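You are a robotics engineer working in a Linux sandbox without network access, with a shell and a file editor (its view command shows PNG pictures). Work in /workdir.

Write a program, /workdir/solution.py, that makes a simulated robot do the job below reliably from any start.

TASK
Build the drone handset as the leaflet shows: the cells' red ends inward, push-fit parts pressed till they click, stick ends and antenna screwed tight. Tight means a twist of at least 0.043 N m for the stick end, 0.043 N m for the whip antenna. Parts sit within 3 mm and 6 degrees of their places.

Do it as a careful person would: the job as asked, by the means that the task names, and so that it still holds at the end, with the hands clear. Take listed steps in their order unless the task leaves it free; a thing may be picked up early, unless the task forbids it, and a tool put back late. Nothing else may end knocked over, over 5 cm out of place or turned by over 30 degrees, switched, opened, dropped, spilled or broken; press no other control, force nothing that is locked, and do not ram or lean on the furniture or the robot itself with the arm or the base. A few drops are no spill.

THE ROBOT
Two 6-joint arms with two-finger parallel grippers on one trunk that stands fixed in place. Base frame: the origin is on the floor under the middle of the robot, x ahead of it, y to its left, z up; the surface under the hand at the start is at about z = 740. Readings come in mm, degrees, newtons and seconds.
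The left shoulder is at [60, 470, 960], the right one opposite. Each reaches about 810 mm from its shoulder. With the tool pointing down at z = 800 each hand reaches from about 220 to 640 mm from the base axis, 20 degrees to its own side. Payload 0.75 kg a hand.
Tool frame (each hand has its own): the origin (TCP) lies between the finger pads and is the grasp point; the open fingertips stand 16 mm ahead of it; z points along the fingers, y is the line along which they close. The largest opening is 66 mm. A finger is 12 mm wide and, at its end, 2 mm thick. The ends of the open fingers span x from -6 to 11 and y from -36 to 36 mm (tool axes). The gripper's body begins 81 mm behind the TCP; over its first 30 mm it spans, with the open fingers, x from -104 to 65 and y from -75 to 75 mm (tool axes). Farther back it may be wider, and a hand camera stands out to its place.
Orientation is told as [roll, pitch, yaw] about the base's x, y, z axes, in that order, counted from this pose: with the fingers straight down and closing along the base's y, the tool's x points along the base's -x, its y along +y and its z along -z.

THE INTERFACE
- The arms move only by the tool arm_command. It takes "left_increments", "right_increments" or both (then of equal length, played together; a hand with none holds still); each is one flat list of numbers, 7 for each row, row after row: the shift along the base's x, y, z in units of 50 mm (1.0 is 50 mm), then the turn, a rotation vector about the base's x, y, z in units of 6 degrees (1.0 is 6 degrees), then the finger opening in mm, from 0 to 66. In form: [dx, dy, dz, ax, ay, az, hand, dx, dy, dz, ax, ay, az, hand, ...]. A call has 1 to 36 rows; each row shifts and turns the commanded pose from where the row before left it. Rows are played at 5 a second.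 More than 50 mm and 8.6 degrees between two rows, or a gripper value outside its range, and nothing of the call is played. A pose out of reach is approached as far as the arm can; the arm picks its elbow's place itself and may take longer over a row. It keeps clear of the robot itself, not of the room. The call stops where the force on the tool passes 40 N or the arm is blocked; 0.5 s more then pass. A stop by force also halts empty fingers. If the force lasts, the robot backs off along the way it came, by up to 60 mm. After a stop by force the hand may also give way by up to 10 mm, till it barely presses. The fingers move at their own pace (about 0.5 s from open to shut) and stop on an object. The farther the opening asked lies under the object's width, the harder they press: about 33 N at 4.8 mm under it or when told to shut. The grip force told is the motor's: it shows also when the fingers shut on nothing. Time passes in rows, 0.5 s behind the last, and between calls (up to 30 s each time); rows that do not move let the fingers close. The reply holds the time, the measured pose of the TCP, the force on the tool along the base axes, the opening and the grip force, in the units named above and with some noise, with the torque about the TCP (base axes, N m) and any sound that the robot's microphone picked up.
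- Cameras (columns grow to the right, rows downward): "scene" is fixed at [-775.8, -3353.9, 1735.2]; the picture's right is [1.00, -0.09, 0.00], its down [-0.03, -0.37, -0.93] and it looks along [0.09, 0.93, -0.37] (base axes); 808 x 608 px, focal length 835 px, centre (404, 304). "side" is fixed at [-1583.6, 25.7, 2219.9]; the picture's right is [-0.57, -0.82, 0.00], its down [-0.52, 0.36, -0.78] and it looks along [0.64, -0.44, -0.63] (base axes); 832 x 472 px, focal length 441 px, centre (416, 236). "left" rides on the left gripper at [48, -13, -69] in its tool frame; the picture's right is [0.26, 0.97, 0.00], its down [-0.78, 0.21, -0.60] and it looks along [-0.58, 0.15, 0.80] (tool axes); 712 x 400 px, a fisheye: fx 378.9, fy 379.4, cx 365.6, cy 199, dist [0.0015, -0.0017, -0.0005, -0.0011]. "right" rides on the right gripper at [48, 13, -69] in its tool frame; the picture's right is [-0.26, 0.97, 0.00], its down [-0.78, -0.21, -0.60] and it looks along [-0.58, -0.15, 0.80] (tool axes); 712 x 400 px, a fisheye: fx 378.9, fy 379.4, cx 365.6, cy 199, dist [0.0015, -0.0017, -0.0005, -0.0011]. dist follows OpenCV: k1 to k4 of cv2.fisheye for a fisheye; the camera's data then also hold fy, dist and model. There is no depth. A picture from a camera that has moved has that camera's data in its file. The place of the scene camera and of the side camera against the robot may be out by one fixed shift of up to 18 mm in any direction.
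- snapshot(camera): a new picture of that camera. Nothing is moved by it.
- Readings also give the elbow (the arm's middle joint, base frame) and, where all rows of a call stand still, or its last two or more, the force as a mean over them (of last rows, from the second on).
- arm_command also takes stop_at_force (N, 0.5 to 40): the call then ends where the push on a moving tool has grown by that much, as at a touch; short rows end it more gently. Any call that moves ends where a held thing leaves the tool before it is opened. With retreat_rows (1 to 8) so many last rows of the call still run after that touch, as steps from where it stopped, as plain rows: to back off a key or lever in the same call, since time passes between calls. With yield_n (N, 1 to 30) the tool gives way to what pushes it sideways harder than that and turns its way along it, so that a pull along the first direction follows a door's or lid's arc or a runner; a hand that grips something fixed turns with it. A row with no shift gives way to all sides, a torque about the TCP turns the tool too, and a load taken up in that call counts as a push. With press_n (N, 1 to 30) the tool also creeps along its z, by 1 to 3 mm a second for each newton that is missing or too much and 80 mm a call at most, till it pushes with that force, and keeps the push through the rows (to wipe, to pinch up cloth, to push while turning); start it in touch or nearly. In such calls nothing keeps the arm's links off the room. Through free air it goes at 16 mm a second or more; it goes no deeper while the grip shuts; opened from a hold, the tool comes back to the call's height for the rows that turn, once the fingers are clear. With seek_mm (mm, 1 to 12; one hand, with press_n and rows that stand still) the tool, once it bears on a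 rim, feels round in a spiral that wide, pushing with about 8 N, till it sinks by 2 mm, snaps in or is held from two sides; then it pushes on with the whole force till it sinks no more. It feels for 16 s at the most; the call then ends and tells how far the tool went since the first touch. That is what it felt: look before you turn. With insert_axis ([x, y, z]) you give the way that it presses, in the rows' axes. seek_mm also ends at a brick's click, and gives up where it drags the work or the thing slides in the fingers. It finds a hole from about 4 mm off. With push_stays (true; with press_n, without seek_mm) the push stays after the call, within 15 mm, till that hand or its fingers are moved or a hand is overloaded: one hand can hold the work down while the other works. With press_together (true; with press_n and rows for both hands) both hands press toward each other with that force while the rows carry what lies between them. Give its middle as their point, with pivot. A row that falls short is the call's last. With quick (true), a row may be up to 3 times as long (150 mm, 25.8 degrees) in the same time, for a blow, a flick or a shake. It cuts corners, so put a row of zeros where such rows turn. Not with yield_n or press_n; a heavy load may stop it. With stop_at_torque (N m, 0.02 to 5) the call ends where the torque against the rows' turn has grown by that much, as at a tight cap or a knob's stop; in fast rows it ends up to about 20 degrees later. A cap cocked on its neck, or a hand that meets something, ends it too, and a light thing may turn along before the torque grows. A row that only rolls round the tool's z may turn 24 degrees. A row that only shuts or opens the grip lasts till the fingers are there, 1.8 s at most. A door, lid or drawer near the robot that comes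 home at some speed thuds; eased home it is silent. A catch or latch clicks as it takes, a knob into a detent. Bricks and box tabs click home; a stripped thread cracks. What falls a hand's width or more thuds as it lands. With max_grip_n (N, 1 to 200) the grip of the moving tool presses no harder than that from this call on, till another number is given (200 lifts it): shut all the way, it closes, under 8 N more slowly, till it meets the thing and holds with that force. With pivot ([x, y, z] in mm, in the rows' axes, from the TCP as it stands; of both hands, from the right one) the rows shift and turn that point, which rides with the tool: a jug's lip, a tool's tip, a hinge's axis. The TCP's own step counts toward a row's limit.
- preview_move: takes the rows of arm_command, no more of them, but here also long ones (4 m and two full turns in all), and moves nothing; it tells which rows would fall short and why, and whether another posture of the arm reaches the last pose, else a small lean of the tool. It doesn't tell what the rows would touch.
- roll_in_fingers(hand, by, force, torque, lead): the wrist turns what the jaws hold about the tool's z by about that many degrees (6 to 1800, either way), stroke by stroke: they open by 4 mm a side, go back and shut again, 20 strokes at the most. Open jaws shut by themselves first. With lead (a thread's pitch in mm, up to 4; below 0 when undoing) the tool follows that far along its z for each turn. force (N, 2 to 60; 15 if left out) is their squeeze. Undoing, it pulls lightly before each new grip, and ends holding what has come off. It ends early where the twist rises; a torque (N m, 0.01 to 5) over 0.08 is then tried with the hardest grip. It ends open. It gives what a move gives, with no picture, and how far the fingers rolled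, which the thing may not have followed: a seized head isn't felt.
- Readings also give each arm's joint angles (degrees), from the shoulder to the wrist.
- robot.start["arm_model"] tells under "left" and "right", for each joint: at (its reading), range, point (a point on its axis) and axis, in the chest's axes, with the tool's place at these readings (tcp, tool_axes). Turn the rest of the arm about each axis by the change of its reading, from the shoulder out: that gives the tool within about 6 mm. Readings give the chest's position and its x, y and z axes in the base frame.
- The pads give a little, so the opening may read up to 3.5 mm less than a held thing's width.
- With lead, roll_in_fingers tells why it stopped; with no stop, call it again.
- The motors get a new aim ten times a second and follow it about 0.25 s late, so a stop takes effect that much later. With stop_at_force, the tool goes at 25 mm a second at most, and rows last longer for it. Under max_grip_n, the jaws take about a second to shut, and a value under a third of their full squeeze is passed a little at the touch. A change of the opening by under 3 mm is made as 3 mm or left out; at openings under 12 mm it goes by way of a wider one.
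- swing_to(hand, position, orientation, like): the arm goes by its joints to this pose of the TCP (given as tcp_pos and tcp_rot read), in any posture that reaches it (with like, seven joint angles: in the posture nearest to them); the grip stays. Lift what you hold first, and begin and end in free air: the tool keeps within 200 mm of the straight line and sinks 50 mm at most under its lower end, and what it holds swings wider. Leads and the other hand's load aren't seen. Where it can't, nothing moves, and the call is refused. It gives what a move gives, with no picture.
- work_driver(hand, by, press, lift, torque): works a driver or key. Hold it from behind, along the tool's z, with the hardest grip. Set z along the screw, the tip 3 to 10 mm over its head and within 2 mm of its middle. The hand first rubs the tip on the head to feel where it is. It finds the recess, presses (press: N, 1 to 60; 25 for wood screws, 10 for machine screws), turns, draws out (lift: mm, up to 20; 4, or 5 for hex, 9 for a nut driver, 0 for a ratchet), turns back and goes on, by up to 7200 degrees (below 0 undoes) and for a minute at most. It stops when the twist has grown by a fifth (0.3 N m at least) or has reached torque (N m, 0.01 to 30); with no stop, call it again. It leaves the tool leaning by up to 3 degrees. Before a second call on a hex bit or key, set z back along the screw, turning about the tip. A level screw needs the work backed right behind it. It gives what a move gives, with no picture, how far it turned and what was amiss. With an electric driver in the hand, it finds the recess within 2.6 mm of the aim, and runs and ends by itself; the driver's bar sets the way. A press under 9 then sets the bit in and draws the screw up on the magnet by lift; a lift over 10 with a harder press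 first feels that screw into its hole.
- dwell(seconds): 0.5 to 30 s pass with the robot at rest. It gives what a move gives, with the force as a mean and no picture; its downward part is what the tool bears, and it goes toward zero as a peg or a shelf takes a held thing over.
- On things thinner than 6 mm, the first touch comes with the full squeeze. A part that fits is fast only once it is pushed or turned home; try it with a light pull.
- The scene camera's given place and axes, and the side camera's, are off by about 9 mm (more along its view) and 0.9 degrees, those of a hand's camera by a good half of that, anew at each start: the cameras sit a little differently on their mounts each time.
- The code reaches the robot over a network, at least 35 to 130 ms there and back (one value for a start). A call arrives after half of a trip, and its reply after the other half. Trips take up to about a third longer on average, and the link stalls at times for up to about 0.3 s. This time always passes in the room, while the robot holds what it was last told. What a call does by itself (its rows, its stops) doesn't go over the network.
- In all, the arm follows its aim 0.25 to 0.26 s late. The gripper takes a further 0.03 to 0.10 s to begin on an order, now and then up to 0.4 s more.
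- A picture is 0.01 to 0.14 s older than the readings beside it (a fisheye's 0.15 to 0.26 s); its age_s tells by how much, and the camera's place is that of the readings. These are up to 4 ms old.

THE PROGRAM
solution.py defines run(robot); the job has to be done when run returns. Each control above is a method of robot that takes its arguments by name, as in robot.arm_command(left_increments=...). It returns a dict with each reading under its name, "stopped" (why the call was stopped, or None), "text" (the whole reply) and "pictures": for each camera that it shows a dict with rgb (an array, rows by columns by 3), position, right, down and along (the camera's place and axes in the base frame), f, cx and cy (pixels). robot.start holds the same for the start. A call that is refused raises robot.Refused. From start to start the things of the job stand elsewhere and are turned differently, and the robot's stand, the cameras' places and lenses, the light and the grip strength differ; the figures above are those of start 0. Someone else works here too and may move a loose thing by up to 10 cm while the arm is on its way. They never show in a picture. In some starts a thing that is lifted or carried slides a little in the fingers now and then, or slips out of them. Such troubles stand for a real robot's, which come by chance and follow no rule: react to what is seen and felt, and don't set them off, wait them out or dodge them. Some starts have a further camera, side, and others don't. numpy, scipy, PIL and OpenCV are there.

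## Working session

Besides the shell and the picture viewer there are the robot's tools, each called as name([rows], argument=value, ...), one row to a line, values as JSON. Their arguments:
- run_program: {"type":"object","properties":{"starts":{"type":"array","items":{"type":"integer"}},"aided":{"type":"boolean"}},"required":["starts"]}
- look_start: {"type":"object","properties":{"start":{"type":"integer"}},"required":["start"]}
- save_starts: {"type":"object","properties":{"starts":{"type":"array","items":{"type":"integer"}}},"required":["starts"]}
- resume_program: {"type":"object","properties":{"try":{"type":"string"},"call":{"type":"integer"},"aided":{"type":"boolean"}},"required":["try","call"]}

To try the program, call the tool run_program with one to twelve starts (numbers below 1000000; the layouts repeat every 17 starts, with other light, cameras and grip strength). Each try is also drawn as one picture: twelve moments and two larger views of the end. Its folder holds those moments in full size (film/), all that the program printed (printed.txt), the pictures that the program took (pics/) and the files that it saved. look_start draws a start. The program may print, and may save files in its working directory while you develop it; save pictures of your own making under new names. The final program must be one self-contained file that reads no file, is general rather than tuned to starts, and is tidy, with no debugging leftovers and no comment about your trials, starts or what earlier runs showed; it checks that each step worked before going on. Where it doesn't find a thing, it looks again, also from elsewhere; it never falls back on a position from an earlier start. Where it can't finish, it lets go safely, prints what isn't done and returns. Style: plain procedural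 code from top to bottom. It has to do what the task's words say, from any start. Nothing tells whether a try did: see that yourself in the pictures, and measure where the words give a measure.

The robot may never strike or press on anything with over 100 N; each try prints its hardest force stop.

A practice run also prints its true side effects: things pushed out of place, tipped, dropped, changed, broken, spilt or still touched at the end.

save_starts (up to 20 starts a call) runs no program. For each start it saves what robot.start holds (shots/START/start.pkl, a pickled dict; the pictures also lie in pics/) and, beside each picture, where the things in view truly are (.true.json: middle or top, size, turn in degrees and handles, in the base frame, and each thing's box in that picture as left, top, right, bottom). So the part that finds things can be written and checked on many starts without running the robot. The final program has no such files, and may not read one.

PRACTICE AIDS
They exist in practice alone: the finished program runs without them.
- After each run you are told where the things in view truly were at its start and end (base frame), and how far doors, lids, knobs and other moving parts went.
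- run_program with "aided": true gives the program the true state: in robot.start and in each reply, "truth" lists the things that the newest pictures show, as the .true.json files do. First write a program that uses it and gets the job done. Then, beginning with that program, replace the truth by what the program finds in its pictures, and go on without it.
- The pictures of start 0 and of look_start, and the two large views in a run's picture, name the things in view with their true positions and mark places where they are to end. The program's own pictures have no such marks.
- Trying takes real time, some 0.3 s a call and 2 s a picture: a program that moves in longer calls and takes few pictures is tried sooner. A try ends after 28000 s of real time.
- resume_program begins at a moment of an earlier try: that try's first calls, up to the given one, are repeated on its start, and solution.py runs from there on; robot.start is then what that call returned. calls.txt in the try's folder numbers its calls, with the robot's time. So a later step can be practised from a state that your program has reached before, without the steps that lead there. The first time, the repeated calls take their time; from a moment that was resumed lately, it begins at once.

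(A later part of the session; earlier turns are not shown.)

```bash
cd /workdir && wc -l src/*.py dev/*.py && cat go && cat src/10_geometry.py src/20_models.py src/25_parts.py
```

```text
   172 src/10_geometry.py
   171 src/20_models.py
    80 src/25_parts.py
   204 src/30_vision.py
   171 src/40_motion.py
   105 src/50_calibration.py
    64 src/60_survey.py
   172 src/65_detect.py
    84 src/70_map.py
   214 src/75_plan.py
   139 src/80_handle.py
   183 src/82_fit.py
    66 src/85_shell.py
   100 src/90_main.py
   127 dev/base.py
    23 dev/bias.py
    20 dev/cal0.py
    20 dev/cone.py
     8 dev/cp.py
    12 dev/crops.py
    11 dev/det.py
     4 dev/ed.py
    37 dev/enter1.py
    34 dev/enter2.py
    31 dev/enter3.py
    22 dev/fing0.py
    39 dev/fing1.py
    70 dev/fitmodel.py
   122 dev/harness.py
    28 dev/inhand.py
    33 dev/joint.py
    26 dev/kin2.py
    38 dev/kin3.py
    19 dev/lead.py
    57 dev/mech.py
    94 dev/parts0.py
    22 dev/plans.py
    14 dev/resp.py
    19 dev/screw1.py
    20 dev/screw2.py
    12 dev/screw3.py
    32 dev/screw4.py
    57 dev/sfm.py
    23 dev/stiff.py
     8 dev/surv.py
     6 dev/truth.py
    33 dev/tune.py
   158 dev/vis.py
  3204 total
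#!/bin/bash
# usage: go [resume] [upto]
r=None; [ -n "$1" ] && [ "$1" != "-" ] && r="'$1'"
cat > /workdir/solution.py <<F
import sys;sys.path.insert(0,'/workdir/dev')
from harness import *
def run(robot): drive(robot,$r,${2:-19})
F
[ "$r" != None ] && grep -h "CHECKPOINT ${1#*/}\$" /workdir/runs/${1%/*}/trace.txt | tail -1
cd /workdir && python3 -c "
import sys;sys.path.insert(0,'dev')
from harness import *
load()" && python3 -m pyflakes --version >/dev/null 2>&1
true
"""Builds the drone handset.

Both arms are calibrated against the back shell, and the table is surveyed with the hand cameras. Every thing is
located by fitting the edges of a solid model to the pictures. The left arm fits all parts from straight above; parts
that it cannot take that way are first carried over or stood up. Lengths are in mm, angles in degrees, and poses are
4 x 4 matrices in the base frame unless their name says otherwise.
"""
import itertools
from types import SimpleNamespace as Record

import cv2
import numpy as np
from numpy.linalg import inv, norm
from scipy.optimize import lsq_linear
from scipy.spatial.transform import Rotation

HANDS = ("left", "right")
SIDE = {"left": 1, "right": -1}
X, Y, Z = np.eye(3)

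arms = {}
world = Record()


class Trouble(Exception):
    """A step did not work out."""


# ---------------------------------------------------------------- frames

def turn(vector):
    """Rotation matrix of a rotation vector."""
    return Rotation.from_rotvec(vector, degrees=True).as_matrix()


def frame(place=(0, 0, 0), rotation=(0, 0, 0)):
    """Pose from a place and a rotation vector or matrix."""
    pose = np.eye(4)
    pose[:3, :3] = turn(rotation) if np.ndim(rotation) == 1 else rotation
    pose[:3, 3] = place
    return pose


def twist(six):
    """Pose from a rotation vector followed by a shift."""
    return frame(six[3:], six[:3])


def untwist(pose):
    return np.r_[Rotation.from_matrix(pose[:3, :3]).as_rotvec(degrees=True), pose[:3, 3]]


def apply(pose, points):
    return np.asarray(points) @ pose[:3, :3].T + pose[:3, 3]


def shifted(pose, shift):
    return frame(pose[:3, 3] + shift, pose[:3, :3])


def unit(vector):
    return vector / (norm(vector, axis=-1, keepdims=True) + 1e-12)


def heading(vector):
    return np.degrees(np.arctan2(vector[1], vector[0]))


def angle(a, b):
    return np.degrees(np.arccos(np.clip(unit(a) @ unit(b), -1, 1)))


def spread(rotation, shift, pose=np.eye(4)):
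    """Information matrix of a pose that is known to within these deviations along the axes that it is told in."""
    scaled = np.kron(np.eye(2), pose[:3, :3]).T / np.r_[np.broadcast_to(rotation, 3), np.broadcast_to(shift, 3)]
    return scaled @ scaled.T


# ---------------------------------------------------------------- kinematics

UPPER_ARM, FOREARM, WRIST = np.array([60.0, 0, 300]), 300.0, 199.8
JOINT_LOW = np.array([-100, -100, 26, -115, 12, -165])
JOINT_HIGH = np.array([100, 68, 160, 115, 120, 165])
FRICTION = np.array([0.22, 0.7, 0.42, 0.12, 0.1, 0.3])
STICTION = np.array([0.3, 0.85, 0.55, 0.14, 0.1, 0.35])
TOOL_DOWN = np.diag([-1.0, 1, -1])
PLATFORM_FRONT, PLATFORM_TOP = 178, 835
HULL = np.array([(x, side * y, z) for side in (-1, 1) for xs, y, zs in (
    ((-104, 65), 25, (-80, -125)), ((-35, 35), 75, (-63, -100)), ((-35, 35), 35, (-200,))) for x in xs for z in zs], float)


def shoulder(hand):
    return np.array([60, 470 * SIDE[hand], 960.0])


def forward(hand, joints):
    """Tool pose at one set or a stack of angles of waist, shoulder, elbow, forearm roll, wrist pitch and wrist roll."""
    vectors = joints[..., None] * np.array([Z, Y, Y, Z, Y, Z])
    r = np.moveaxis(turn(vectors.reshape(-1, 3)).reshape(joints.shape + (3, 3)), -3, 0)
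    upper = r[0] @ r[1]
    fore = upper @ r[2]
    pose = np.tile(np.eye(4), joints.shape[:-1] + (1, 1))
    pose[..., :3, :3] = fore @ r[3] @ r[4] @ r[5]
    pose[..., :3, 3] = shoulder(hand) + upper @ UPPER_ARM + FOREARM * fore[..., 2] + WRIST * pose[..., :3, 2]
    return pose


def inverse(hand, pose):
    """Joint angles for one tool pose or a stack of them; a pose too far away gives a straight elbow."""
    wrist = pose[..., :3, 3] - WRIST * pose[..., :3, 2] - shoulder(hand)
    upper, crook = norm(UPPER_ARM), np.arctan2(UPPER_ARM[0], UPPER_ARM[2])
    waist = np.arctan2(wrist[..., 1], wrist[..., 0])
    bend = np.arccos(np.clip(((wrist ** 2).sum(-1) - upper ** 2 - FOREARM ** 2) / (2 * upper * FOREARM), -1, 1))
    lean = (np.arctan2(norm(wrist[..., :2], axis=-1), wrist[..., 2])
            - np.arctan2(FOREARM * np.sin(bend), upper + FOREARM * np.cos(bend)))
    (c, s), (up, out) = (np.cos(waist), np.sin(waist)), (np.cos(lean + bend), np.sin(lean + bend))
    to_forearm = np.moveaxis(np.array([[c * up, s * up, -out], [-s, c, 0 * c], [c * out, s * out, up]]), (0, 1), (-2, -1))
    rest = to_forearm @ pose[..., :3, :3]
    return np.degrees(np.stack([waist, lean - crook, bend + crook, np.arctan2(rest[..., 1, 2], rest[..., 0, 2]),
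                                np.arccos(np.clip(rest[..., 2, 2], -1, 1)),
                                np.arctan2(rest[..., 2, 1], -rest[..., 2, 0])], -1))


def true_pose(hand, joints):
    """Where the tool truly is when the motors read these angles."""
    return frame(arms[hand].shift) @ forward(hand, joints + arms[hand].offsets)


def joints_for(hand, pose):
    """What the motors read when the tool truly is at this pose."""
    return inverse(hand, frame(-arms[hand].shift) @ pose) - arms[hand].offsets


def tool_pose(hand):
    return true_pose(hand, arms[hand].joints)


def placed(poses, points):
    """These points at one pose or at each of a stack of poses."""
    return points @ np.swapaxes(poses[..., :3, :3], -1, -2) + poses[..., None, :3, 3]


def leeway(hand, pose):
    """At a tool pose: how far the joints stay from their limits, and the gripper from the robot's platform."""
    joints = joints_for(hand, pose)
    hull = np.concatenate([placed(pose, HULL), placed(forward(hand, joints), HULL)], -2)
    return (np.minimum(joints - JOINT_LOW, JOINT_HIGH - joints).min(-1),
            np.maximum(hull[..., 0] - PLATFORM_FRONT, hull[..., 2] - PLATFORM_TOP).min(-1))


def reachable(hand, pose, margin=0):
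    degrees, millimetres = leeway(hand, pose)
    return degrees > margin and millimetres > 6 * margin


def sag(joints):
    """How far gravity draws each joint beyond its command."""
    upper, fore = np.sin(np.radians([joints[1] + 11.3, joints[1] + joints[2]]))
    return np.array([0, 1.2 * upper + 0.45 * fore, 0.6 * fore, 0, 0, 0])


def note(reading):
    """Takes over the joint angles, finger gaps and forces of a reply, and passes the reply on."""
    for hand in HANDS:
        rotation = Rotation.from_euler("xyz", reading[hand + "_tcp_rot"], degrees=True).as_matrix() @ TOOL_DOWN
        arms[hand].joints = inverse(hand, frame(reading[hand + "_tcp_pos"], rotation))
        arms[hand].gap, arms[hand].force = reading[hand + "_finger_gap"], np.array(reading[hand + "_ft_force"])
        arms[hand].angles, arms[hand].twist = reading[hand + "_joint angles"], reading[hand + "_moment"][2]
    world.clicks += "snap" in reading["text"] or "click" in reading["text"]
    return reading


# ---------------------------------------------------------------- solid models

TABLE = (0.62, 0.57, 0.46)
BLACK, CHARCOAL, GREY, WHITE = (0.12, 0.11, 0.1), (0.3, 0.32, 0.35), (0.38, 0.39, 0.42), (0.85, 0.84, 0.8)
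STEEL, GOLD, YELLOW, RED = (0.55, 0.54, 0.51), (0.72, 0.58, 0.22), (0.8, 0.58, 0.05), (0.65, 0.08, 0.06)
GREEN, BLUE, SKY, HOLE = (0.08, 0.45, 0.22), (0.08, 0.28, 0.58), (0.2, 0.5, 0.65), (0.25, 0.22, 0.15)
FLOOR = 6.5


def loft(low, top, colour, round_=False, edges=True):
    """Convex solid between two polygons, as its face planes and its edges with the faces that meet there."""
    low, top = np.array(low, float), np.array(top, float)
    count = len(low)
    k, following = np.arange(count), np.roll(np.arange(count), -1)
    middle = (low.mean(0) + top.mean(0)) / 2
    caps = [np.cross(ring - middle, ring[following] - middle).sum(0) for ring in (low, top)]
    normals = unit(np.vstack([np.cross(low[following] - top, top[following] - low)] + caps))
    anchors = np.vstack([low, low[0], top[0]])
    normals *= np.sign(((anchors - middle) * normals).sum(1))[:, None]
    return Record(normals=normals, levels=(normals * anchors).sum(1), middle=middle, colour=colour, edges=edges,
                  radius=norm(np.vstack([low, top]) - middle, axis=1).max(),
                  starts=np.vstack([low, top, low]), ends=np.vstack([low[following], top[following], top]),
                  faces=np.c_[np.r_[k, k, k], np.r_[0 * k + count, 0 * k + count + 1, (k - 1) % count]],
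                  smooth=np.r_[np.zeros(2 * count, bool), np.full(count, round_)])


def prism(polygon, z0, z1, colour, **kind):
    return loft([(*p, z0) for p in polygon], [(*p, z1) for p in polygon], colour, **kind)


def box(x, y, width, depth, z0, z1, colour, **kind):
    corners = np.array([[-1, -1], [1, -1], [1, 1], [-1, 1]]) * [width / 2, depth / 2] + [x, y]
    return prism(corners, z0, z1, colour, **kind)


def circle(degrees):
    return np.c_[np.cos(np.radians(degrees)), np.sin(np.radians(degrees))]


def rod(x, y, radius, z0, z1, colour, top_radius=None, edges=True):
    count = 12 if radius < 4 else 24 if radius < 10 else 40
    ring = circle(np.arange(count) * 360 / count) * (1.5 - np.cos(np.pi / count) / 2)
    return loft([(*p, z0) for p in ring * radius + [x, y]], [(*p, z1) for p in ring * (top_radius or radius) + [x, y]],
                colour, True, edges)


def curved_wall(x, y, inner, outer, z0, z1, colour, degrees):
    ring = circle(degrees)
    return [prism(np.array([a * inner, a * outer, b * outer, b * inner]) + [x, y], z0, z1, colour, round_=True)
            for a, b in zip(ring, ring[1:])]


def quadrants(x, y):
    return [(x, y), (-x, y), (-x, -y), (x, -y)]


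def plate(width, depth, radius, z0, z1, colour):
    corners = [corner + radius * circle(90 * k + np.arange(0, 91, 30))
               for k, corner in enumerate(quadrants(width / 2 - radius, depth / 2 - radius))]
    return prism(np.vstack(corners), z0, z1, colour, round_=True)


def brackets(x, y, half_width, half_depth, wall, leg, z0, z1, colour):
    solids = []
    for a, b in quadrants(1, 1):
        solids += [box(x + a * (half_width + wall / 2), y + b * (half_depth + wall - leg / 2), wall, leg, z0, z1, colour),
                   box(x + a * (half_width + wall - leg / 2), y + b * (half_depth + wall / 2), leg, wall, z0, z1, colour)]
    return solids


def moved(solids, pose):
    result = []
    for solid in solids:
        copy = Record(**vars(solid))
        copy.starts, copy.ends, copy.middle = (apply(pose, p) for p in (solid.starts, solid.ends, solid.middle))
        copy.normals = solid.normals @ pose[:3, :3].T
        copy.levels = solid.levels + copy.normals @ pose[:3, 3]
        result.append(copy)
    return result


def make_model(solids, step, slack=0.4):
    """Solids together with evenly spaced points on their edges, which may be out by `slack`."""
    drawn = [solid for solid in solids if solid.edges]
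    starts, ends, smooth = (np.concatenate([getattr(s, key) for s in drawn]) for key in ("starts", "ends", "smooth"))
    normals = np.concatenate([solid.normals[solid.faces] for solid in drawn])
    lengths = norm(ends - starts, axis=1)
    counts = np.maximum(1, np.round(lengths / step)).astype(int)
    edge = np.repeat(np.arange(len(counts)), counts)
    share = (np.arange(len(edge)) - np.repeat(np.cumsum(counts) - counts, counts) + 0.5) / counts[edge]
    return Record(solids=solids, points=starts[edge] + (ends - starts)[edge] * share[:, None], smooth=smooth[edge],
                  tangents=unit(ends - starts)[edge], normals=normals[edge], lengths=(lengths / counts)[edge], slack=slack)


def finger_solids(gap):
    """The two wedge-shaped fingers, in the tool frame."""
    solids = []
    for side in (-1, 1):
        for z0, z1, edges in ((15, -38, True), (-38, -72, False)):
            back = np.array([15 - z0, 15 - z1, 15 - z1, 15 - z0])
            x = np.array([-1.1, -1.1, 9.1, 9.1]) + back * [-0.355, -0.355, 0.195, 0.195]
            inner = gap / 2 + 0.1 * back
            solids.append(loft(np.c_[x, side * inner, 15 - back],
                               np.c_[x, side * (inner + 1.25 + 0.36 * back), 15 - back], BLACK, edges=edges))
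        hub = rod(22, 54, 9.5, side * (gap / 2 + 6), side * (gap / 2 + 24), BLACK, edges=False)
        solids += moved([hub, box(12, 70, 34, 24, side * (gap / 2 + 6), side * (gap / 2 + 30), BLACK, edges=False)],
                        frame(rotation=-90 * X))
    return solids


def back_shell_solids():
    """The back shell: origin on the table under its middle, x along its long side, y toward the antenna."""
    solids = [box(0, 0, 180, 136, 0, FLOOR, (0.33, 0.34, 0.37), edges=False)]
    for k, corner in enumerate(quadrants(84.5, 62.7)):
        solids += curved_wall(*corner, 4.9, 7, 4.5, 18.1, GREY, 90 * k + np.arange(0, 91, 30))
    for s in (-1, 1):
        solids += [box(0, s * 68.65, 169, 2.1, 4.5, 18.1, GREY), box(s * 90.45, 0, 2.1, 125.4, 4.5, 18.1, GREY),
                   rod(s * 24, 54, 5.4, FLOOR, 30.5, GREEN), rod(s * 24, 54, 2.85, 30.5, 45.1, STEEL),
                   box(s * 18.6, -48, 2.2, 13.7, FLOOR, 25.4, RED), box(s * 87.4, -48, 2, 13.7, FLOOR, 25.4, BLACK),
                   rod(s * 17, 39, 1.25, FLOOR, 14.1, STEEL)]
        solids += brackets(s * 55, 3, 23.6, 23.6, 2.2, 11, FLOOR, 13.4, GREY)
        solids += [box(s * x, -48, 5.7, 19.1, FLOOR, 11.6, BLACK) for x in (34, 72)]
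        for t in (-1, 1):
            solids += [box(s * 36, t * 65.3, 11.8, 2.3, FLOOR, 23.3, GREY),
                       box(s * 87.3, t * 30, 2.3, 5.8, FLOOR, 23.3, GREY)]
            solids += [box(s * x, -48 + t * 10.85, 5.7, 2.6, FLOOR, 20.7, BLACK) for x in (34, 72)]
            for x in (49, 74):
                solids += [box(s * x + t * 8.5, 52, 1.8, 18.8, FLOOR, 15.2, BLACK),
                           box(s * x, 52 + t * 8.5, 18.8, 1.8, FLOOR, 15.2, BLACK)]
    solids += [rod(0, 57, 4.2, FLOOR, 38.8, GOLD), rod(0, 57, 3, 38.8, 45.6, GOLD), rod(0, -28, 1.25, FLOOR, 14.1, STEEL)]
    return solids + curved_wall(0, -50, 13.8, 16.2, FLOOR, 10.5, GREY, np.arange(0, 361, 22.5))


def front_shell_solids():
    holes = [(0, 57, 4.85)] + [(s * x, y, radius) for s in (-1, 1)
                               for x, y, radius in ((55, 3, 21), (74, 52, 4.25), (49, 52, 4.25), (24, 54, 3.65))]
    return ([plate(184, 140, 8.3, 0, 20, WHITE), box(0, 24, 14.4, 24, 20, 31.6, BLACK),
             box(0, -10, 40.1, 28.2, 20, 20.05, HOLE)] + [rod(*hole, 20, 20.05, HOLE) for hole in holes])


def board_solids():
    return ([plate(43.9, 75.9, 2.2, 6.9, 8.1, GREEN), box(0, 1, 41, 56, 0, 6.9, BLACK),
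             rod(0, -34, 1.75, 8.1, 8.15, BLACK)] + [box(0, y, 20.2, 4.4, 8.1, 8.3, GOLD) for y in (-16, 18.8)]
            + brackets(0, 18.8, 14.6, 12.6, 1.5, 6.4, 8.1, 11.4, BLACK)
            + brackets(0, -16, 19.55, 13.55, 1.5, 6.4, 8.1, 11.4, BLACK))


SOLIDS = {
    "back shell": back_shell_solids(),
    "front shell": front_shell_solids(),
    "main board": board_solids(),
    "display": [box(0, 0, 38, 26.1, 0, 21.2, WHITE), box(0, 0, 35.5, 23.6, 21.2, 21.3, BLACK),
                box(0, 0, 32.2, 19.3, 21.2, 21.4, SKY)],
    "radio module": [box(0, 0, 28, 24, 0, 10, STEEL)] + [rod(*p, 1, 10, 13.6, GOLD) for p in quadrants(8.1, 8.1)],
    "fan": [box(0, 0, 22.6, 22.6, 0, 8, (0.16, 0.16, 0.16)), rod(0, 0, 4.1, 8, 8.1, CHARCOAL)],
    "cell": moved([rod(0, 0, 8.6, -32.2, 20.4, (0.15, 0.6, 0.28)), rod(0, 0, 8.6, 20.4, 32.1, RED)],
                  frame((0, 0, 9), 90 * Y)),
    "speaker": [rod(0, 0, 13, 0, 10.9, STEEL), rod(0, 0, 11.4, 10.9, 11, BLACK)],
    "switch": [box(0, 0, 13.7, 13.7, 0, 22.6, YELLOW), box(0, 0, 14, 14, 22.6, 25.3, STEEL),
               rod(0, 0, 3.1, 25.3, 32.3, STEEL), rod(0, 0, 1.2, 32.3, 47.5, STEEL, 1.8)],
    "gimbal": [box(0, 0, 45.8, 45.8, 0, 24, BLACK), rod(0, 0, 20.5, 24, 29.7, BLACK, edges=False),
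               rod(0, 0, 20.6, 29.5, 29.8, STEEL), rod(0, 0, 18.6, 29.8, 29.9, BLACK),
               rod(0, 0, 16, 29.9, 35, BLACK, 6, edges=False), rod(0, 0, 3.6, 35, 37, STEEL),
               rod(0, 0, 2.2, 37, 46.5, STEEL)],
    "knob": [rod(0, 0, 8.45, 0, 14.3, BLUE)],
    "stick end": [rod(0, 0, 6.25, 0, 19.9, RED)],
    "antenna": [rod(0, 0, 6.4, 0, 11, GOLD), rod(0, 0, 5.5, 11, 68, BLACK, 5.2), rod(0, 0, 5.2, 68, 72, BLACK, 2.5)],
}
MODELS = {kind: make_model(solids, 2.5 if "shell" in kind else 1.2) for kind, solids in SOLIDS.items()}




# ---------------------------------------------------------------- the kinds of parts and their seats

def describe(hue, area, symmetry, middle, widths, tip, ups=(Z,), spare=()):
    """A kind of part.

    hue, area: the colour patch that gives it away; symmetry: how often it repeats round its z (0 for round);
    middle: where it is gripped; widths: its width there along x and y; tip: how high over its foot the fingers end
    when it is fitted; ups: the directions that may point up when it lies on the table; spare: further holds, each as
    point, closing direction and width, that will do for carrying it.
    """
    axes = [(turn(degrees * Z) @ X, widths[0]) for degrees in range(0, 180, 15)] if not symmetry else zip((X, Y), widths)
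    holds = [Record(point=np.array(middle, float), axis=axis, width=width, cost=0) for axis, width in axes if width]
    holds += [Record(point=np.array(point, float), axis=axis, width=width, cost=45 if axis is Z else 25) for point, axis, width in spare]
    return Record(hue=hue, area=area, symmetry=symmetry, middle=holds[0].point, holds=holds, tip=tip, ups=ups)


KINDS = {
    "front shell": describe("white", 17000, 1, (0, 24, 26), (14.4, 24), 21.5),
    "gimbal": describe("dark", 2600, 4, (0, 0, 16), (45.8, 45.8), 11),
    "main board": describe("green", 2800, 1, (0, 0, 7), (43.9, None), 3),
    "display": describe("blue", 600, 2, (0, 0, 12), (38, 26.1), 6),
    "radio module": describe("grey", 650, 2, (0, 0, 6), (28, 24), 4.7),
    "fan": describe("dark", 550, 4, (0, 0, 5), (22.6, 22.6), 2.5),
    "cell": describe("green", 950, 1, (0, 0, 9), (None, 17.6), 4, spare=[((x, 0, 9), Y, 17.6) for x in (-16, 16)]),
    "speaker": describe("dark", 420, 0, (0, 0, 7), (26, 26), 7),
    "switch": describe("yellow", 400, 4, (0, 0, 15), (13.7, 13.7), 11.5, (X, Z),
                       [((0, 0, z), axis, width) for z, width in ((6, 13.7), (33, 6.2)) for axis in (X, Y)]
                       + [((0, 0, 23.7), Z, 47.5)]),
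    "knob": describe("blue", 330, 0, (0, 0, 8), (17, 17), 4),
    "stick end": describe("red", 280, 0, (0, 0, 10), (12.8, 12.8), 7, (X, Z), [((0, 0, 10), Z, 19.9)]),
    "antenna": describe("dark", 450, 0, (0, 0, 30), (10.9, 10.9), 24, (Z, X)),
}


def seat(kind, x, y, z, rim, joint="lies", yaw=0, hover=None):
    """A place in the back shell.

    rim: how far above it the part has to find its way in; joint: whether it lies, clicks or screws there; hover: how
    far above it the part is lined up.
    """
    return Record(kind=kind, pose=frame((x, y, z), yaw * Z), rim=rim, joint=joint, hover=hover or rim + 5)


SEATS = ([seat("main board", 0, 6, FLOOR, 7.6),
          seat("display", 0, -10, FLOOR + 8.1, 3.3, "clicks"),
          seat("radio module", 0, 24.8, FLOOR + 8.1, 3.3, "clicks"),
          seat("fan", 0, 24.8, FLOOR + 18.1, 3.6, "clicks"),
          seat("cell", 53, -48, 11, 14, yaw=180), seat("cell", -53, -48, 11, 14),
          seat("speaker", 0, -50, FLOOR, 4)]
         + [seat("switch", x, 52, FLOOR, 8.7, "clicks") for x in (74, 49, -49, -74)]
         + [seat("gimbal", x, 3, FLOOR, 6.9) for x in (55, -55)]
         + [seat("front shell", 0, 0, 16, 7.3, "clicks", hover=24)]
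         + [seat("knob", x, 54, 36, 9.1, "clicks") for x in (24, -24)]
         + [seat("stick end", x, 3, FLOOR + 37, 9.5, "screws") for x in (55, -55)]
         + [seat("antenna", 0, 57, 38.8, 6.8, "screws")])


def middle_of(part):
    return apply(part.pose, KINDS[part.kind].middle)


def upper_side(pose):
    """The axis of a part, in its own frame, that points up most nearly."""
    return max(np.vstack([np.eye(3), -np.eye(3)]), key=lambda axis: pose[2, :3] @ axis)


def laid_down(kind, pose, up):
    """This pose of a part, turned about its middle till `up` points up, and let down onto the table."""
    now = pose[:3, :3] @ up
    axis = np.cross(now, Z)
    rotation = turn(unit(axis if norm(axis) > 1e-6 else X) * angle(now, Z)) @ pose[:3, :3]
    place = apply(pose, KINDS[kind].middle) - rotation @ KINDS[kind].middle
    return frame((*place[:2], world.table - (MODELS[kind].points @ up).min()), rotation)


def turned(part, degrees):
    """The part's pose turned about the plumb line through its middle."""
    return frame(middle_of(part), degrees * Z) @ frame(-middle_of(part)) @ part.pose
```

```bash
cd /workdir && cat src/30_vision.py src/40_motion.py
```

```text
# ---------------------------------------------------------------- pictures

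WIDTH, HEIGHT = 712, 400


def project(points):
    """Pixels of points given in a hand camera's frame."""
    radius = np.hypot(points[..., 0], points[..., 1]) + 1e-9
    theta = np.arctan2(radius, points[..., 2])
    stretch = theta * np.polyval(world.lens.bend, theta * theta) / radius
    return points[..., :2] * stretch[..., None] * world.lens.focal + world.lens.centre


def rays(pixels):
    """Unit directions of pixels in a hand camera's frame."""
    plane = (pixels - world.lens.centre) / world.lens.focal
    theta = radius = norm(plane, axis=-1) + 1e-9
    for _ in range(3):
        theta = radius / np.polyval(world.lens.bend, theta * theta)
    return np.concatenate([plane * (np.sin(theta) / radius)[..., None], np.cos(theta)[..., None]], -1)


def sample(image, pixels):
    """Values of an image at a two-dimensional array of pixels."""
    return cv2.remap(image, pixels.astype(np.float32), None, cv2.INTER_CUBIC, borderMode=cv2.BORDER_REPLICATE)


def silhouette(solids, in_camera, grow=0):
    """Mask of the pixels that these solids cover."""
    mask = np.zeros((HEIGHT, WIDTH), np.uint8)
    for solid in solids:
        points = np.concatenate([solid.starts + (solid.ends - solid.starts) * share for share in (0, 0.25, 0.5, 0.75)])
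        points = apply(in_camera, points)
        if points[:, 2].min() > 0:
            cv2.fillConvexPoly(mask, cv2.convexHull(project(points).round().astype(np.int32)), 1)
    return cv2.dilate(mask, np.ones((2 * grow + 1, 2 * grow + 1))) > 0


def camera_pose(view):
    return true_pose(view.hand, view.joints) @ arms[view.hand].mount


def take_view(hand):
    """A picture from a hand camera, with its colours scaled so that the table always looks the same."""
    arm = arms[hand]
    picture = world.robot.snapshot(camera=hand)["pictures"][hand]
    view = Record(hand=hand, joints=arm.joints, gap=arm.gap)
    view.free = ~silhouette(finger_solids(view.gap), inv(arm.mount), 5)
    image = cv2.GaussianBlur(np.asarray(picture["rgb"], np.float32) / 255, (0, 0), 0.6)
    colours = image[::4, ::4][view.free[::4, ::4]] + 0.01
    tints = np.log(colours[:, [0, 2]] / colours[:, [1]])
    bright = colours[:, 1] > 0.6 * np.percentile(colours[:, 1], 75)
    if arm.table_colour is None:
        arm.table_colour = np.median(colours[bright], axis=0)
    alike = bright & (norm(tints - np.log(arm.table_colour[[0, 2]] / arm.table_colour[1]), axis=1) < 0.09)
    table = np.median(colours[alike], axis=0) if alike.mean() > 0.15 else arm.table_colour
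    view.image = image * (TABLE / table).astype(np.float32)
    view.hues = hues(cv2.GaussianBlur(view.image, (0, 0), 0.8))
    return view


# ---------------------------------------------------------------- fitting models to pictures

def cast(solids, origin, directions):
    """For each ray: the distance to the first solid hit, its index (-1 for none) and the normal there."""
    distance = np.full(len(directions), np.inf)
    which, normal = np.full(len(directions), -1), np.zeros((len(directions), 3))
    for k, solid in enumerate(solids):
        toward = solid.middle - origin
        outside = toward @ toward - solid.radius ** 2
        near = np.nonzero(directions @ toward > np.sqrt(outside))[0] if outside > 0 else np.arange(len(directions))
        if not len(near):
            continue
        slope = directions[near] @ solid.normals.T
        depth = (solid.levels - solid.normals @ origin) / np.where(np.abs(slope) < 1e-9, 1e-9, slope)
        entering = np.where(slope < -1e-9, depth, -np.inf)
        entry, leave = entering.max(1), np.where(slope < -1e-9, np.inf, depth).min(1)
        hit = (entry < leave) & (entry > 0) & (entry < distance[near] + 1e-6)
        distance[near[hit]], which[near[hit]] = entry[hit], k
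        normal[near[hit]] = solid.normals[entering.argmax(1)[hit]]
    return distance, which, normal


def outline(view, model, in_camera, others=(), hidden=None):
    """The edge points of a model that should show in a view, with their directions and expected colour steps.

    Other solids, given in the model's frame, hide edges and lend their colours; edges inside `hidden` are left out.
    """
    origin = inv(in_camera)[:3, 3]
    facing = np.einsum("nij,nj->ni", model.normals, origin - model.points) > 0
    index = np.nonzero(np.where(model.smooth, facing[:, 0] != facing[:, 1], facing.any(1)))[0]
    points = apply(in_camera, model.points[index])
    pixels = project(points)
    keep = (points[:, 2] > 5) & ((pixels > 4) & (pixels < [WIDTH - 5, HEIGHT - 5])).all(1)
    keep[keep] = ~(~view.free if hidden is None else hidden)[tuple(pixels[keep].round().astype(int).T[::-1])]
    index, points, pixels = index[keep], points[keep], pixels[keep]
    along = (project(points + 0.01 * model.tangents[index] @ in_camera[:3, :3].T) - pixels) / 0.01
    across = unit(along[:, ::-1] * [-1, 1])
    solids = list(model.solids) + list(others)
    probes = np.vstack([pixels + step * across for step in (-0.05, 0.05, -1.2, 1.2)])
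    distance, which, normal = cast(solids, origin, rays(probes) @ in_camera[:3, :3])
    light = 0.5 + 0.5 * np.clip(normal @ (camera_pose(view) @ in_camera)[2, :3], -0.3, 1)
    colour = np.array([s.colour for s in solids] + [TABLE])[which] * np.where(which < 0, 1, light)[:, None]
    colour, excess = colour.reshape(4, -1, 3), distance.reshape(4, -1)[:2] - norm(points, axis=1)
    steps = colour[3] - colour[2]
    keep = ((np.abs(excess) < 1).any(0) & (excess.min(0) > -1)
            & (np.abs(colour[1] - colour[0]).max(1) > 0.04) & (np.abs(steps).max(1) > 0.04))
    shiny = np.array([s.colour == STEEL for s in solids] + [False])[which].reshape(4, -1)[2:].any(0)
    contrast = norm(steps, axis=1)
    weights = np.minimum(norm(along, axis=1) * model.lengths[index], 8) / 4 * np.minimum(1, 0.3 + contrast / 0.3)
    return Record(points=model.points[index][keep], across=across[keep], weights=weights[keep], contrast=contrast[keep],
                  steps=unit(steps)[keep], either_way=(shiny & (contrast < 0.3))[keep])


def edge_candidates(view, edges, in_camera, reach):
    """Up to four likely positions of each edge point along its normal, and their strengths."""
    pixels = project(apply(in_camera, edges.points))
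    along = edges.across[:, ::-1] * [1, -1]
    ticks = np.arange(-reach - 1.5, reach + 1.6, 0.5)
    line = pixels[:, None] + ticks[:, None] * edges.across[:, None]
    profile = sum(sample(view.image, line + k * along[:, None]) for k in (-1.3, 0, 1.3)) / 3
    slope = (profile[:, 4:] - profile[:, :-4]) / 2
    size = norm(slope, axis=2)
    matching = np.maximum((slope * edges.steps[:, None]).sum(2), 0) ** 2 / (size + 1e-6)
    response = np.where(edges.either_way[:, None], size, matching)
    before, here, after = response[:, :-2], response[:, 1:-1], response[:, 2:]
    peaks = np.where((here > before) & (here >= after), here, 0)
    best = np.argsort(-peaks, axis=1)[:, :4]
    before, here, after, peaks = (np.take_along_axis(v, best, 1) for v in (before, here, after, peaks))
    offsets = ticks[3:-3][best] + 0.25 * (before - after) / np.minimum(before - 2 * here + after, -1e-9)
    strengths = peaks ** 2 / (peaks ** 2 + (0.012 + 0.03 * edges.contrast[:, None]) ** 2)
    return (pixels * edges.across).sum(1)[:, None] + np.where(peaks > 0, offsets, 0), strengths


def fit(view, model, in_camera, prior, reaches=(8, 4, 2.5), expected=None, **scene):
    """Moves a model, held to its expected pose by the prior, till its edges lie on those of the picture."""
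    expected = in_camera if expected is None else expected
    result = Record(in_camera=in_camera, score=0, length=0, information=np.zeros((6, 6)))
    for reach in reaches:
        edges = outline(view, model, in_camera, **scene)
        if len(edges.points) < 8:
            return Record(in_camera=in_camera, score=0, length=0, information=np.zeros((6, 6)))
        positions, strengths = edge_candidates(view, edges, in_camera, reach)
        finest = max(0.9, model.slack * world.lens.focal[0] / norm(apply(in_camera, edges.points), axis=1).mean())
        for blur in np.geomspace(max(reach / 2, finest), finest, 8 if reach > 5 else 4):
            points = apply(in_camera, edges.points)
            here, *nudged = ((project(points + d) * edges.across).sum(1) for d in [0, *0.01 * in_camera[:3, :3].T])
            slopes = (np.array(nudged) - here).T / 0.01
            slopes = np.c_[np.radians(np.cross(edges.points, slopes)), slopes]
            misses = positions - here[:, None]
            votes = strengths * np.exp(-misses ** 2 / (2 * blur ** 2))
            trust = edges.weights / (votes.sum(1) + 0.25) / (0.5 + blur) ** 2 / 2
            information = (slopes.T * trust * votes.sum(1)) @ slopes
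            pull = slopes.T @ (trust * (votes * misses).sum(1)) - prior @ untwist(inv(expected) @ in_camera)
            in_camera = in_camera @ twist(np.linalg.solve(information + prior, pull))
        result = Record(in_camera=in_camera, score=np.average(votes.max(1), weights=edges.weights),
                        length=edges.weights.sum(), information=information)
    return result


def scan(view, model, poses, span, blur, axes=None, **scene):
    """Slides a model, at each of these poses in the camera, over the table; gives (match, pose), best first."""
    smooth = cv2.GaussianBlur(view.image, (0, 0), blur)
    gradient = np.stack([cv2.Sobel(smooth, -1, 1, 0), cv2.Sobel(smooth, -1, 0, 1)]) / 8
    gradient /= np.sqrt((gradient ** 2).sum((0, 3), keepdims=True) + (0.025 / blur) ** 2)
    axes = camera_pose(view)[:2, :3] if axes is None else axes
    found = []
    for pose in poses:
        edges = outline(view, model, pose, **scene)
        if len(edges.points) < 8:
            continue
        some = slice(None, None, max(1, len(edges.points) // 200))
        points = apply(pose, edges.points[some])
        step = blur * norm(points.mean(0)) / world.lens.focal[0]
        ticks = np.arange(-np.ceil(span / step), np.ceil(span / step) + 1) * step
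        shifts = np.array(list(itertools.product(ticks, ticks))) @ axes
        pixels = project(points[:, None] + shifts).astype(np.float32)
        slope = sum(cv2.remap(gradient[k], pixels, None, cv2.INTER_LINEAR) * edges.across[some, k, None, None]
                    for k in (0, 1))
        response = np.einsum("nkc,nc->nk", slope, edges.steps[some])
        response = np.where(response > 0, 1, -0.3) * response ** 2
        response = np.where(edges.either_way[some, None], 0.6 * (slope ** 2).sum(2), response)
        match = np.average(response, axis=0, weights=edges.weights[some]).astype(np.float32)
        peaks = np.nonzero(match >= cv2.dilate(match.reshape(len(ticks), -1), np.ones((3, 3))).ravel())[0]
        found += [(match[k], shifted(pose, shifts[k])) for k in peaks[np.argsort(-match[peaks])[:2]]]
    return sorted(found, key=lambda entry: -entry[0])


def search(view, model, poses, span, prior, blur=2.0, tries=3, reaches=(7, 4, 2.5), axes=None, **scene):
    """The best fit among the most promising places that a scan finds."""
    starts = [pose for _, pose in scan(view, model, poses, span, blur, axes, **scene)[:tries]] + poses[:1]
    return max((fit(view, model, pose, prior, reaches, **scene) for pose in starts), key=lambda found: found.score)


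def fuse(pose, prior, sightings, doubt):
    """Joins sightings (pose, information) into one pose; `doubt` is the information of each camera's own pose."""
    total, pull = prior.copy(), np.zeros(6)
    for seen, information in sightings:
        information = information @ inv(information + doubt) @ doubt
        total += information
        pull += information @ untwist(inv(pose) @ seen)
    return pose @ twist(np.linalg.solve(total, pull))


# ---------------------------------------------------------------- moving

OPEN = 66.0


def send(hand, rows, **options):
    increments = [float(value) for row in rows for value in row]
    return note(world.robot.arm_command(**{hand + "_increments": increments}, **options))


def anchor(hand, joints=None):
    """Sets the joint command outright, so that the arm rests without pushing where it is, or at these joint angles."""
    arm = arms[hand]
    joints = arm.joints if joints is None else joints
    arm.aim = joints - sag(joints)
    pose = forward(hand, arm.aim)
    orientation = Rotation.from_matrix(pose[:3, :3] @ TOOL_DOWN).as_euler("xyz", degrees=True)
    try:
        note(world.robot.swing_to(hand=hand, position=pose[:3, 3].tolist(), orientation=orientation.tolist(), like=arm.angles))
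    except world.robot.Refused as refusal:
        print("The arm's command could not be set:", refusal)


def leverage(hand, point):
    """How far a point of the tool shifts, and how far the tool turns, for one degree of each joint."""
    poses = forward(hand, arms[hand].joints + np.vstack([np.zeros(6), 0.01 * np.eye(6)]))
    return (np.array([apply(pose, point) - apply(poses[0], point) for pose in poses[1:]]).T / 0.01,
            np.array([untwist(pose @ inv(poses[0]))[:3] for pose in poses[1:]]).T / 0.01)


def drive(hand, aims, speed=35.0, pause=2, **options):
    """Takes the joint command through these aims; tells whether it got there."""
    arm = arms[hand]
    rows = []
    for aim in aims:
        for count in itertools.count(int(np.abs(aim - arm.aim).max() / 9) + 1):
            poses = forward(hand, np.linspace(arm.aim, aim, count + 1))
            steps = np.array([np.r_[(b - a)[:3, 3], untwist(b @ inv(a))[:3]] for a, b in zip(poses, poses[1:])])
            if norm(steps[:, :3], axis=1).max() < speed and norm(steps[:, 3:], axis=1).max() < 8.4:
                break
        rows += [[*step[:3] / 50, *step[3:] / 6, arm.opening] for step in steps]
        arm.aim = aim
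    rows += [[0] * 6 + [arm.opening]] * pause
    for first in range(0, len(rows), 36):
        if send(hand, rows[first:first + 36], **options)["stopped"]:
            anchor(hand)
            return False
    return True


def move(hand, *poses, gap=None, **options):
    """Moves the tool through these poses, from each to the next by turning the joints evenly."""
    arm = arms[hand]
    if gap is not None:
        arm.opening = float(np.clip(gap, 0, OPEN))
    stations = [arm.joints] + [joints_for(hand, pose) for pose in poses]
    leads = [FRICTION * np.clip((end - start) / 0.3, -1, 1) for start, end in zip(stations, stations[1:])]
    aims = [joints - sag(joints) + lead for joints, lead in zip(stations, leads[:1] + leads) if poses]
    return drive(hand, aims if options.get("speed", 35) <= 15 else aims[1:], **options)


def nudge(hand, shift, point=15 * Z):
    """Shifts a point of the tool a little, by the plain shift that friction lets come closest to it.

    Waist, shoulder and elbow each stick or slide, while the wrist follows its command.
    """
    arm = arms[hand]
    slopes, turns = leverage(hand, point)
    follow = -np.linalg.solve(turns[:, 3:], turns[:, :3])
    band, weights = STICTION[:3], np.array([1, 1, 0.6])
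    lead = np.clip((arm.aim + sag(arm.joints) - arm.joints)[:3], -band, band)
    choices = []
    for sense in map(np.array, itertools.product((0, -1, 1), repeat=3)):
        low = np.where(sense < 0, -9, np.where(sense > 0, band, -band) - lead)
        high = np.where(sense > 0, 9, np.where(sense < 0, -band, band) - lead)
        moving = slopes[:, :3] * np.abs(sense)
        matrix = np.vstack([(moving + slopes[:, 3:] @ follow) * weights[:, None], 0.3 * np.eye(3), np.diag(0.25 * (sense == 0))])
        wanted = np.r_[(shift - moving @ (lead - sense * band)) * weights, np.zeros(3), -0.25 * lead * (sense == 0)]
        best = lsq_linear(matrix, wanted, (low, high), method="bvls")
        choices.append((best.cost, best.x))
    step = min(choices, key=lambda choice: choice[0])[1]
    return drive(hand, [arm.aim + np.r_[step, follow @ step]], pause=1)


def hop(hand, shift, yaw, point, rise):
    """Lifts the tool by `rise` and lowers it again, with a point of it shifted; only shoulder and wrist take part."""
    arm, (slopes, turns) = arms[hand], leverage(hand, point)
    step, used = np.zeros(6), [1, 3, 4, 5]
    step[used] = np.linalg.solve(np.vstack([slopes, turns[2]])[:, used], np.r_[shift, yaw])
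    up = np.eye(6)[1] / slopes[2, 1]
    lift = up * (rise - 2 * STICTION[1] * slopes[2, 1])
    slack = FRICTION[1] - (arm.aim + sag(arm.joints) - arm.joints)[1]
    aim = arm.aim + step + np.eye(6)[1] * slack * (slack > 0.3)
    way = [aim - step + lift, aim + lift - up * min(0, shift[2]), aim + 3 * up] if rise else []
    return drive(hand, way + [aim], pause=1)


def roll(hand, to):
    """Rolls the wrist alone to this angle."""
    arm = arms[hand]
    count = int(abs(to - arm.aim[5]) / 22) + 1
    step = forward(hand, arm.aim)[:3, 2] * (to - arm.aim[5]) / count
    arm.aim = np.r_[arm.aim[:5], to]
    if send(hand, [[0, 0, 0, *step / 6, arm.opening]] * count)["stopped"]:
        anchor(hand)


def settle(hand, pose, within, point=15 * Z, tries=4):
    """Nudges the tool till a point of it is where this pose has it, within so much sideways and in height."""
    for _ in range(tries):
        miss = apply(pose, point) - apply(tool_pose(hand), point)
        if norm(miss[:2]) < within[0] and abs(miss[2]) < within[1]:
            return
        if not nudge(hand, miss, point):
            raise Trouble("the arm was stopped")


def hand_points(hand):
    """Points on the gripper and on what it holds, in the tool frame."""
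    part = arms[hand].holding
    held = apply(part.in_hand, some_points(part.kind)) if part else np.zeros((0, 3))
    return np.vstack([finger_points(max(arms[hand].gap, arms[hand].opening))[::3], BODY_POINTS, held])


def lifted(hand, pose, rise):
    """A pose that much above this one; drawn in, or else swung up from the shoulder, if it would be out of reach."""
    inward = unit((shoulder(hand) - pose[:3, 3]) * [1, 1, 0])
    choices = [shifted(pose, max(0, rise) * Z + back * inward) for back in range(0, 30, 5)]
    swing = np.degrees(max(0, rise) / norm((shoulder(hand) - pose[:3, 3])[:2]))
    swung = true_pose(hand, joints_for(hand, pose) - [0, swing, 0, 0, 0, 0])
    return next((choice for choice in choices if reachable(hand, choice)), swung)


def route(hand, goal):
    """Two poses, over the tool and over the goal, between which the hand clears everything on the table."""
    points, ends = hand_points(hand), np.array([tool_pose(hand), goal])
    heights = widened(height_map(), 12) if world.clutter is not None else np.full(MAP_SIZE, TALLEST + 10)
    lowest = (points @ ends[:, 2, :3].T + ends[:, 2, 3]).min(0) - world.table
    level = 25
    for _ in range(6):
        above = [lifted(hand, pose, level - low) for pose, low in zip(ends, lowest)]
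        way = true_pose(hand, np.linspace(*joints_for(hand, np.array(above)), 50))
        lacking = 18 - headroom(heights, way, points).min()
        if lacking < 1:
            break
        level = max(level, lowest.min()) + lacking
    return above


def parking(hand):
    return frame((290, 450 * SIDE[hand], world.table + 230), TOOL_DOWN)


def travel(hand, pose, gap=None, speed=40.0):
    """Goes to a pose over everything on the table, after the other arm has got out of the way."""
    for other in HANDS:
        if other != hand and norm(tool_pose(other)[:3, 3] - parking(other)[:3, 3]) > 60:
            move(other, *route(other, parking(other)), parking(other), speed=48, pause=0)
    start, world.goal = tool_pose(hand), (hand, pose)
    up, across = route(hand, pose)
    way = [step for step, end in ((up, start), (across, pose)) if norm(step[:3, 3] - end[:3, 3]) > 3]
    if not move(hand, *way, pose, gap=gap, speed=speed) or norm((tool_pose(hand) - pose)[:3, 3]) > 20:
        raise Trouble("the arm was stopped on its way")


def looking(hand, target, distance, azimuth, elevation, roll=0):
    """The tool pose whose camera looks at a point from that far, in that direction, that steeply downward."""
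    camera = frame(target, azimuth * Z) @ frame(rotation=(90 + elevation) * Y) @ frame(-distance * Z, (90 + roll) * Z)
    return camera @ inv(arms[hand].mount)
```

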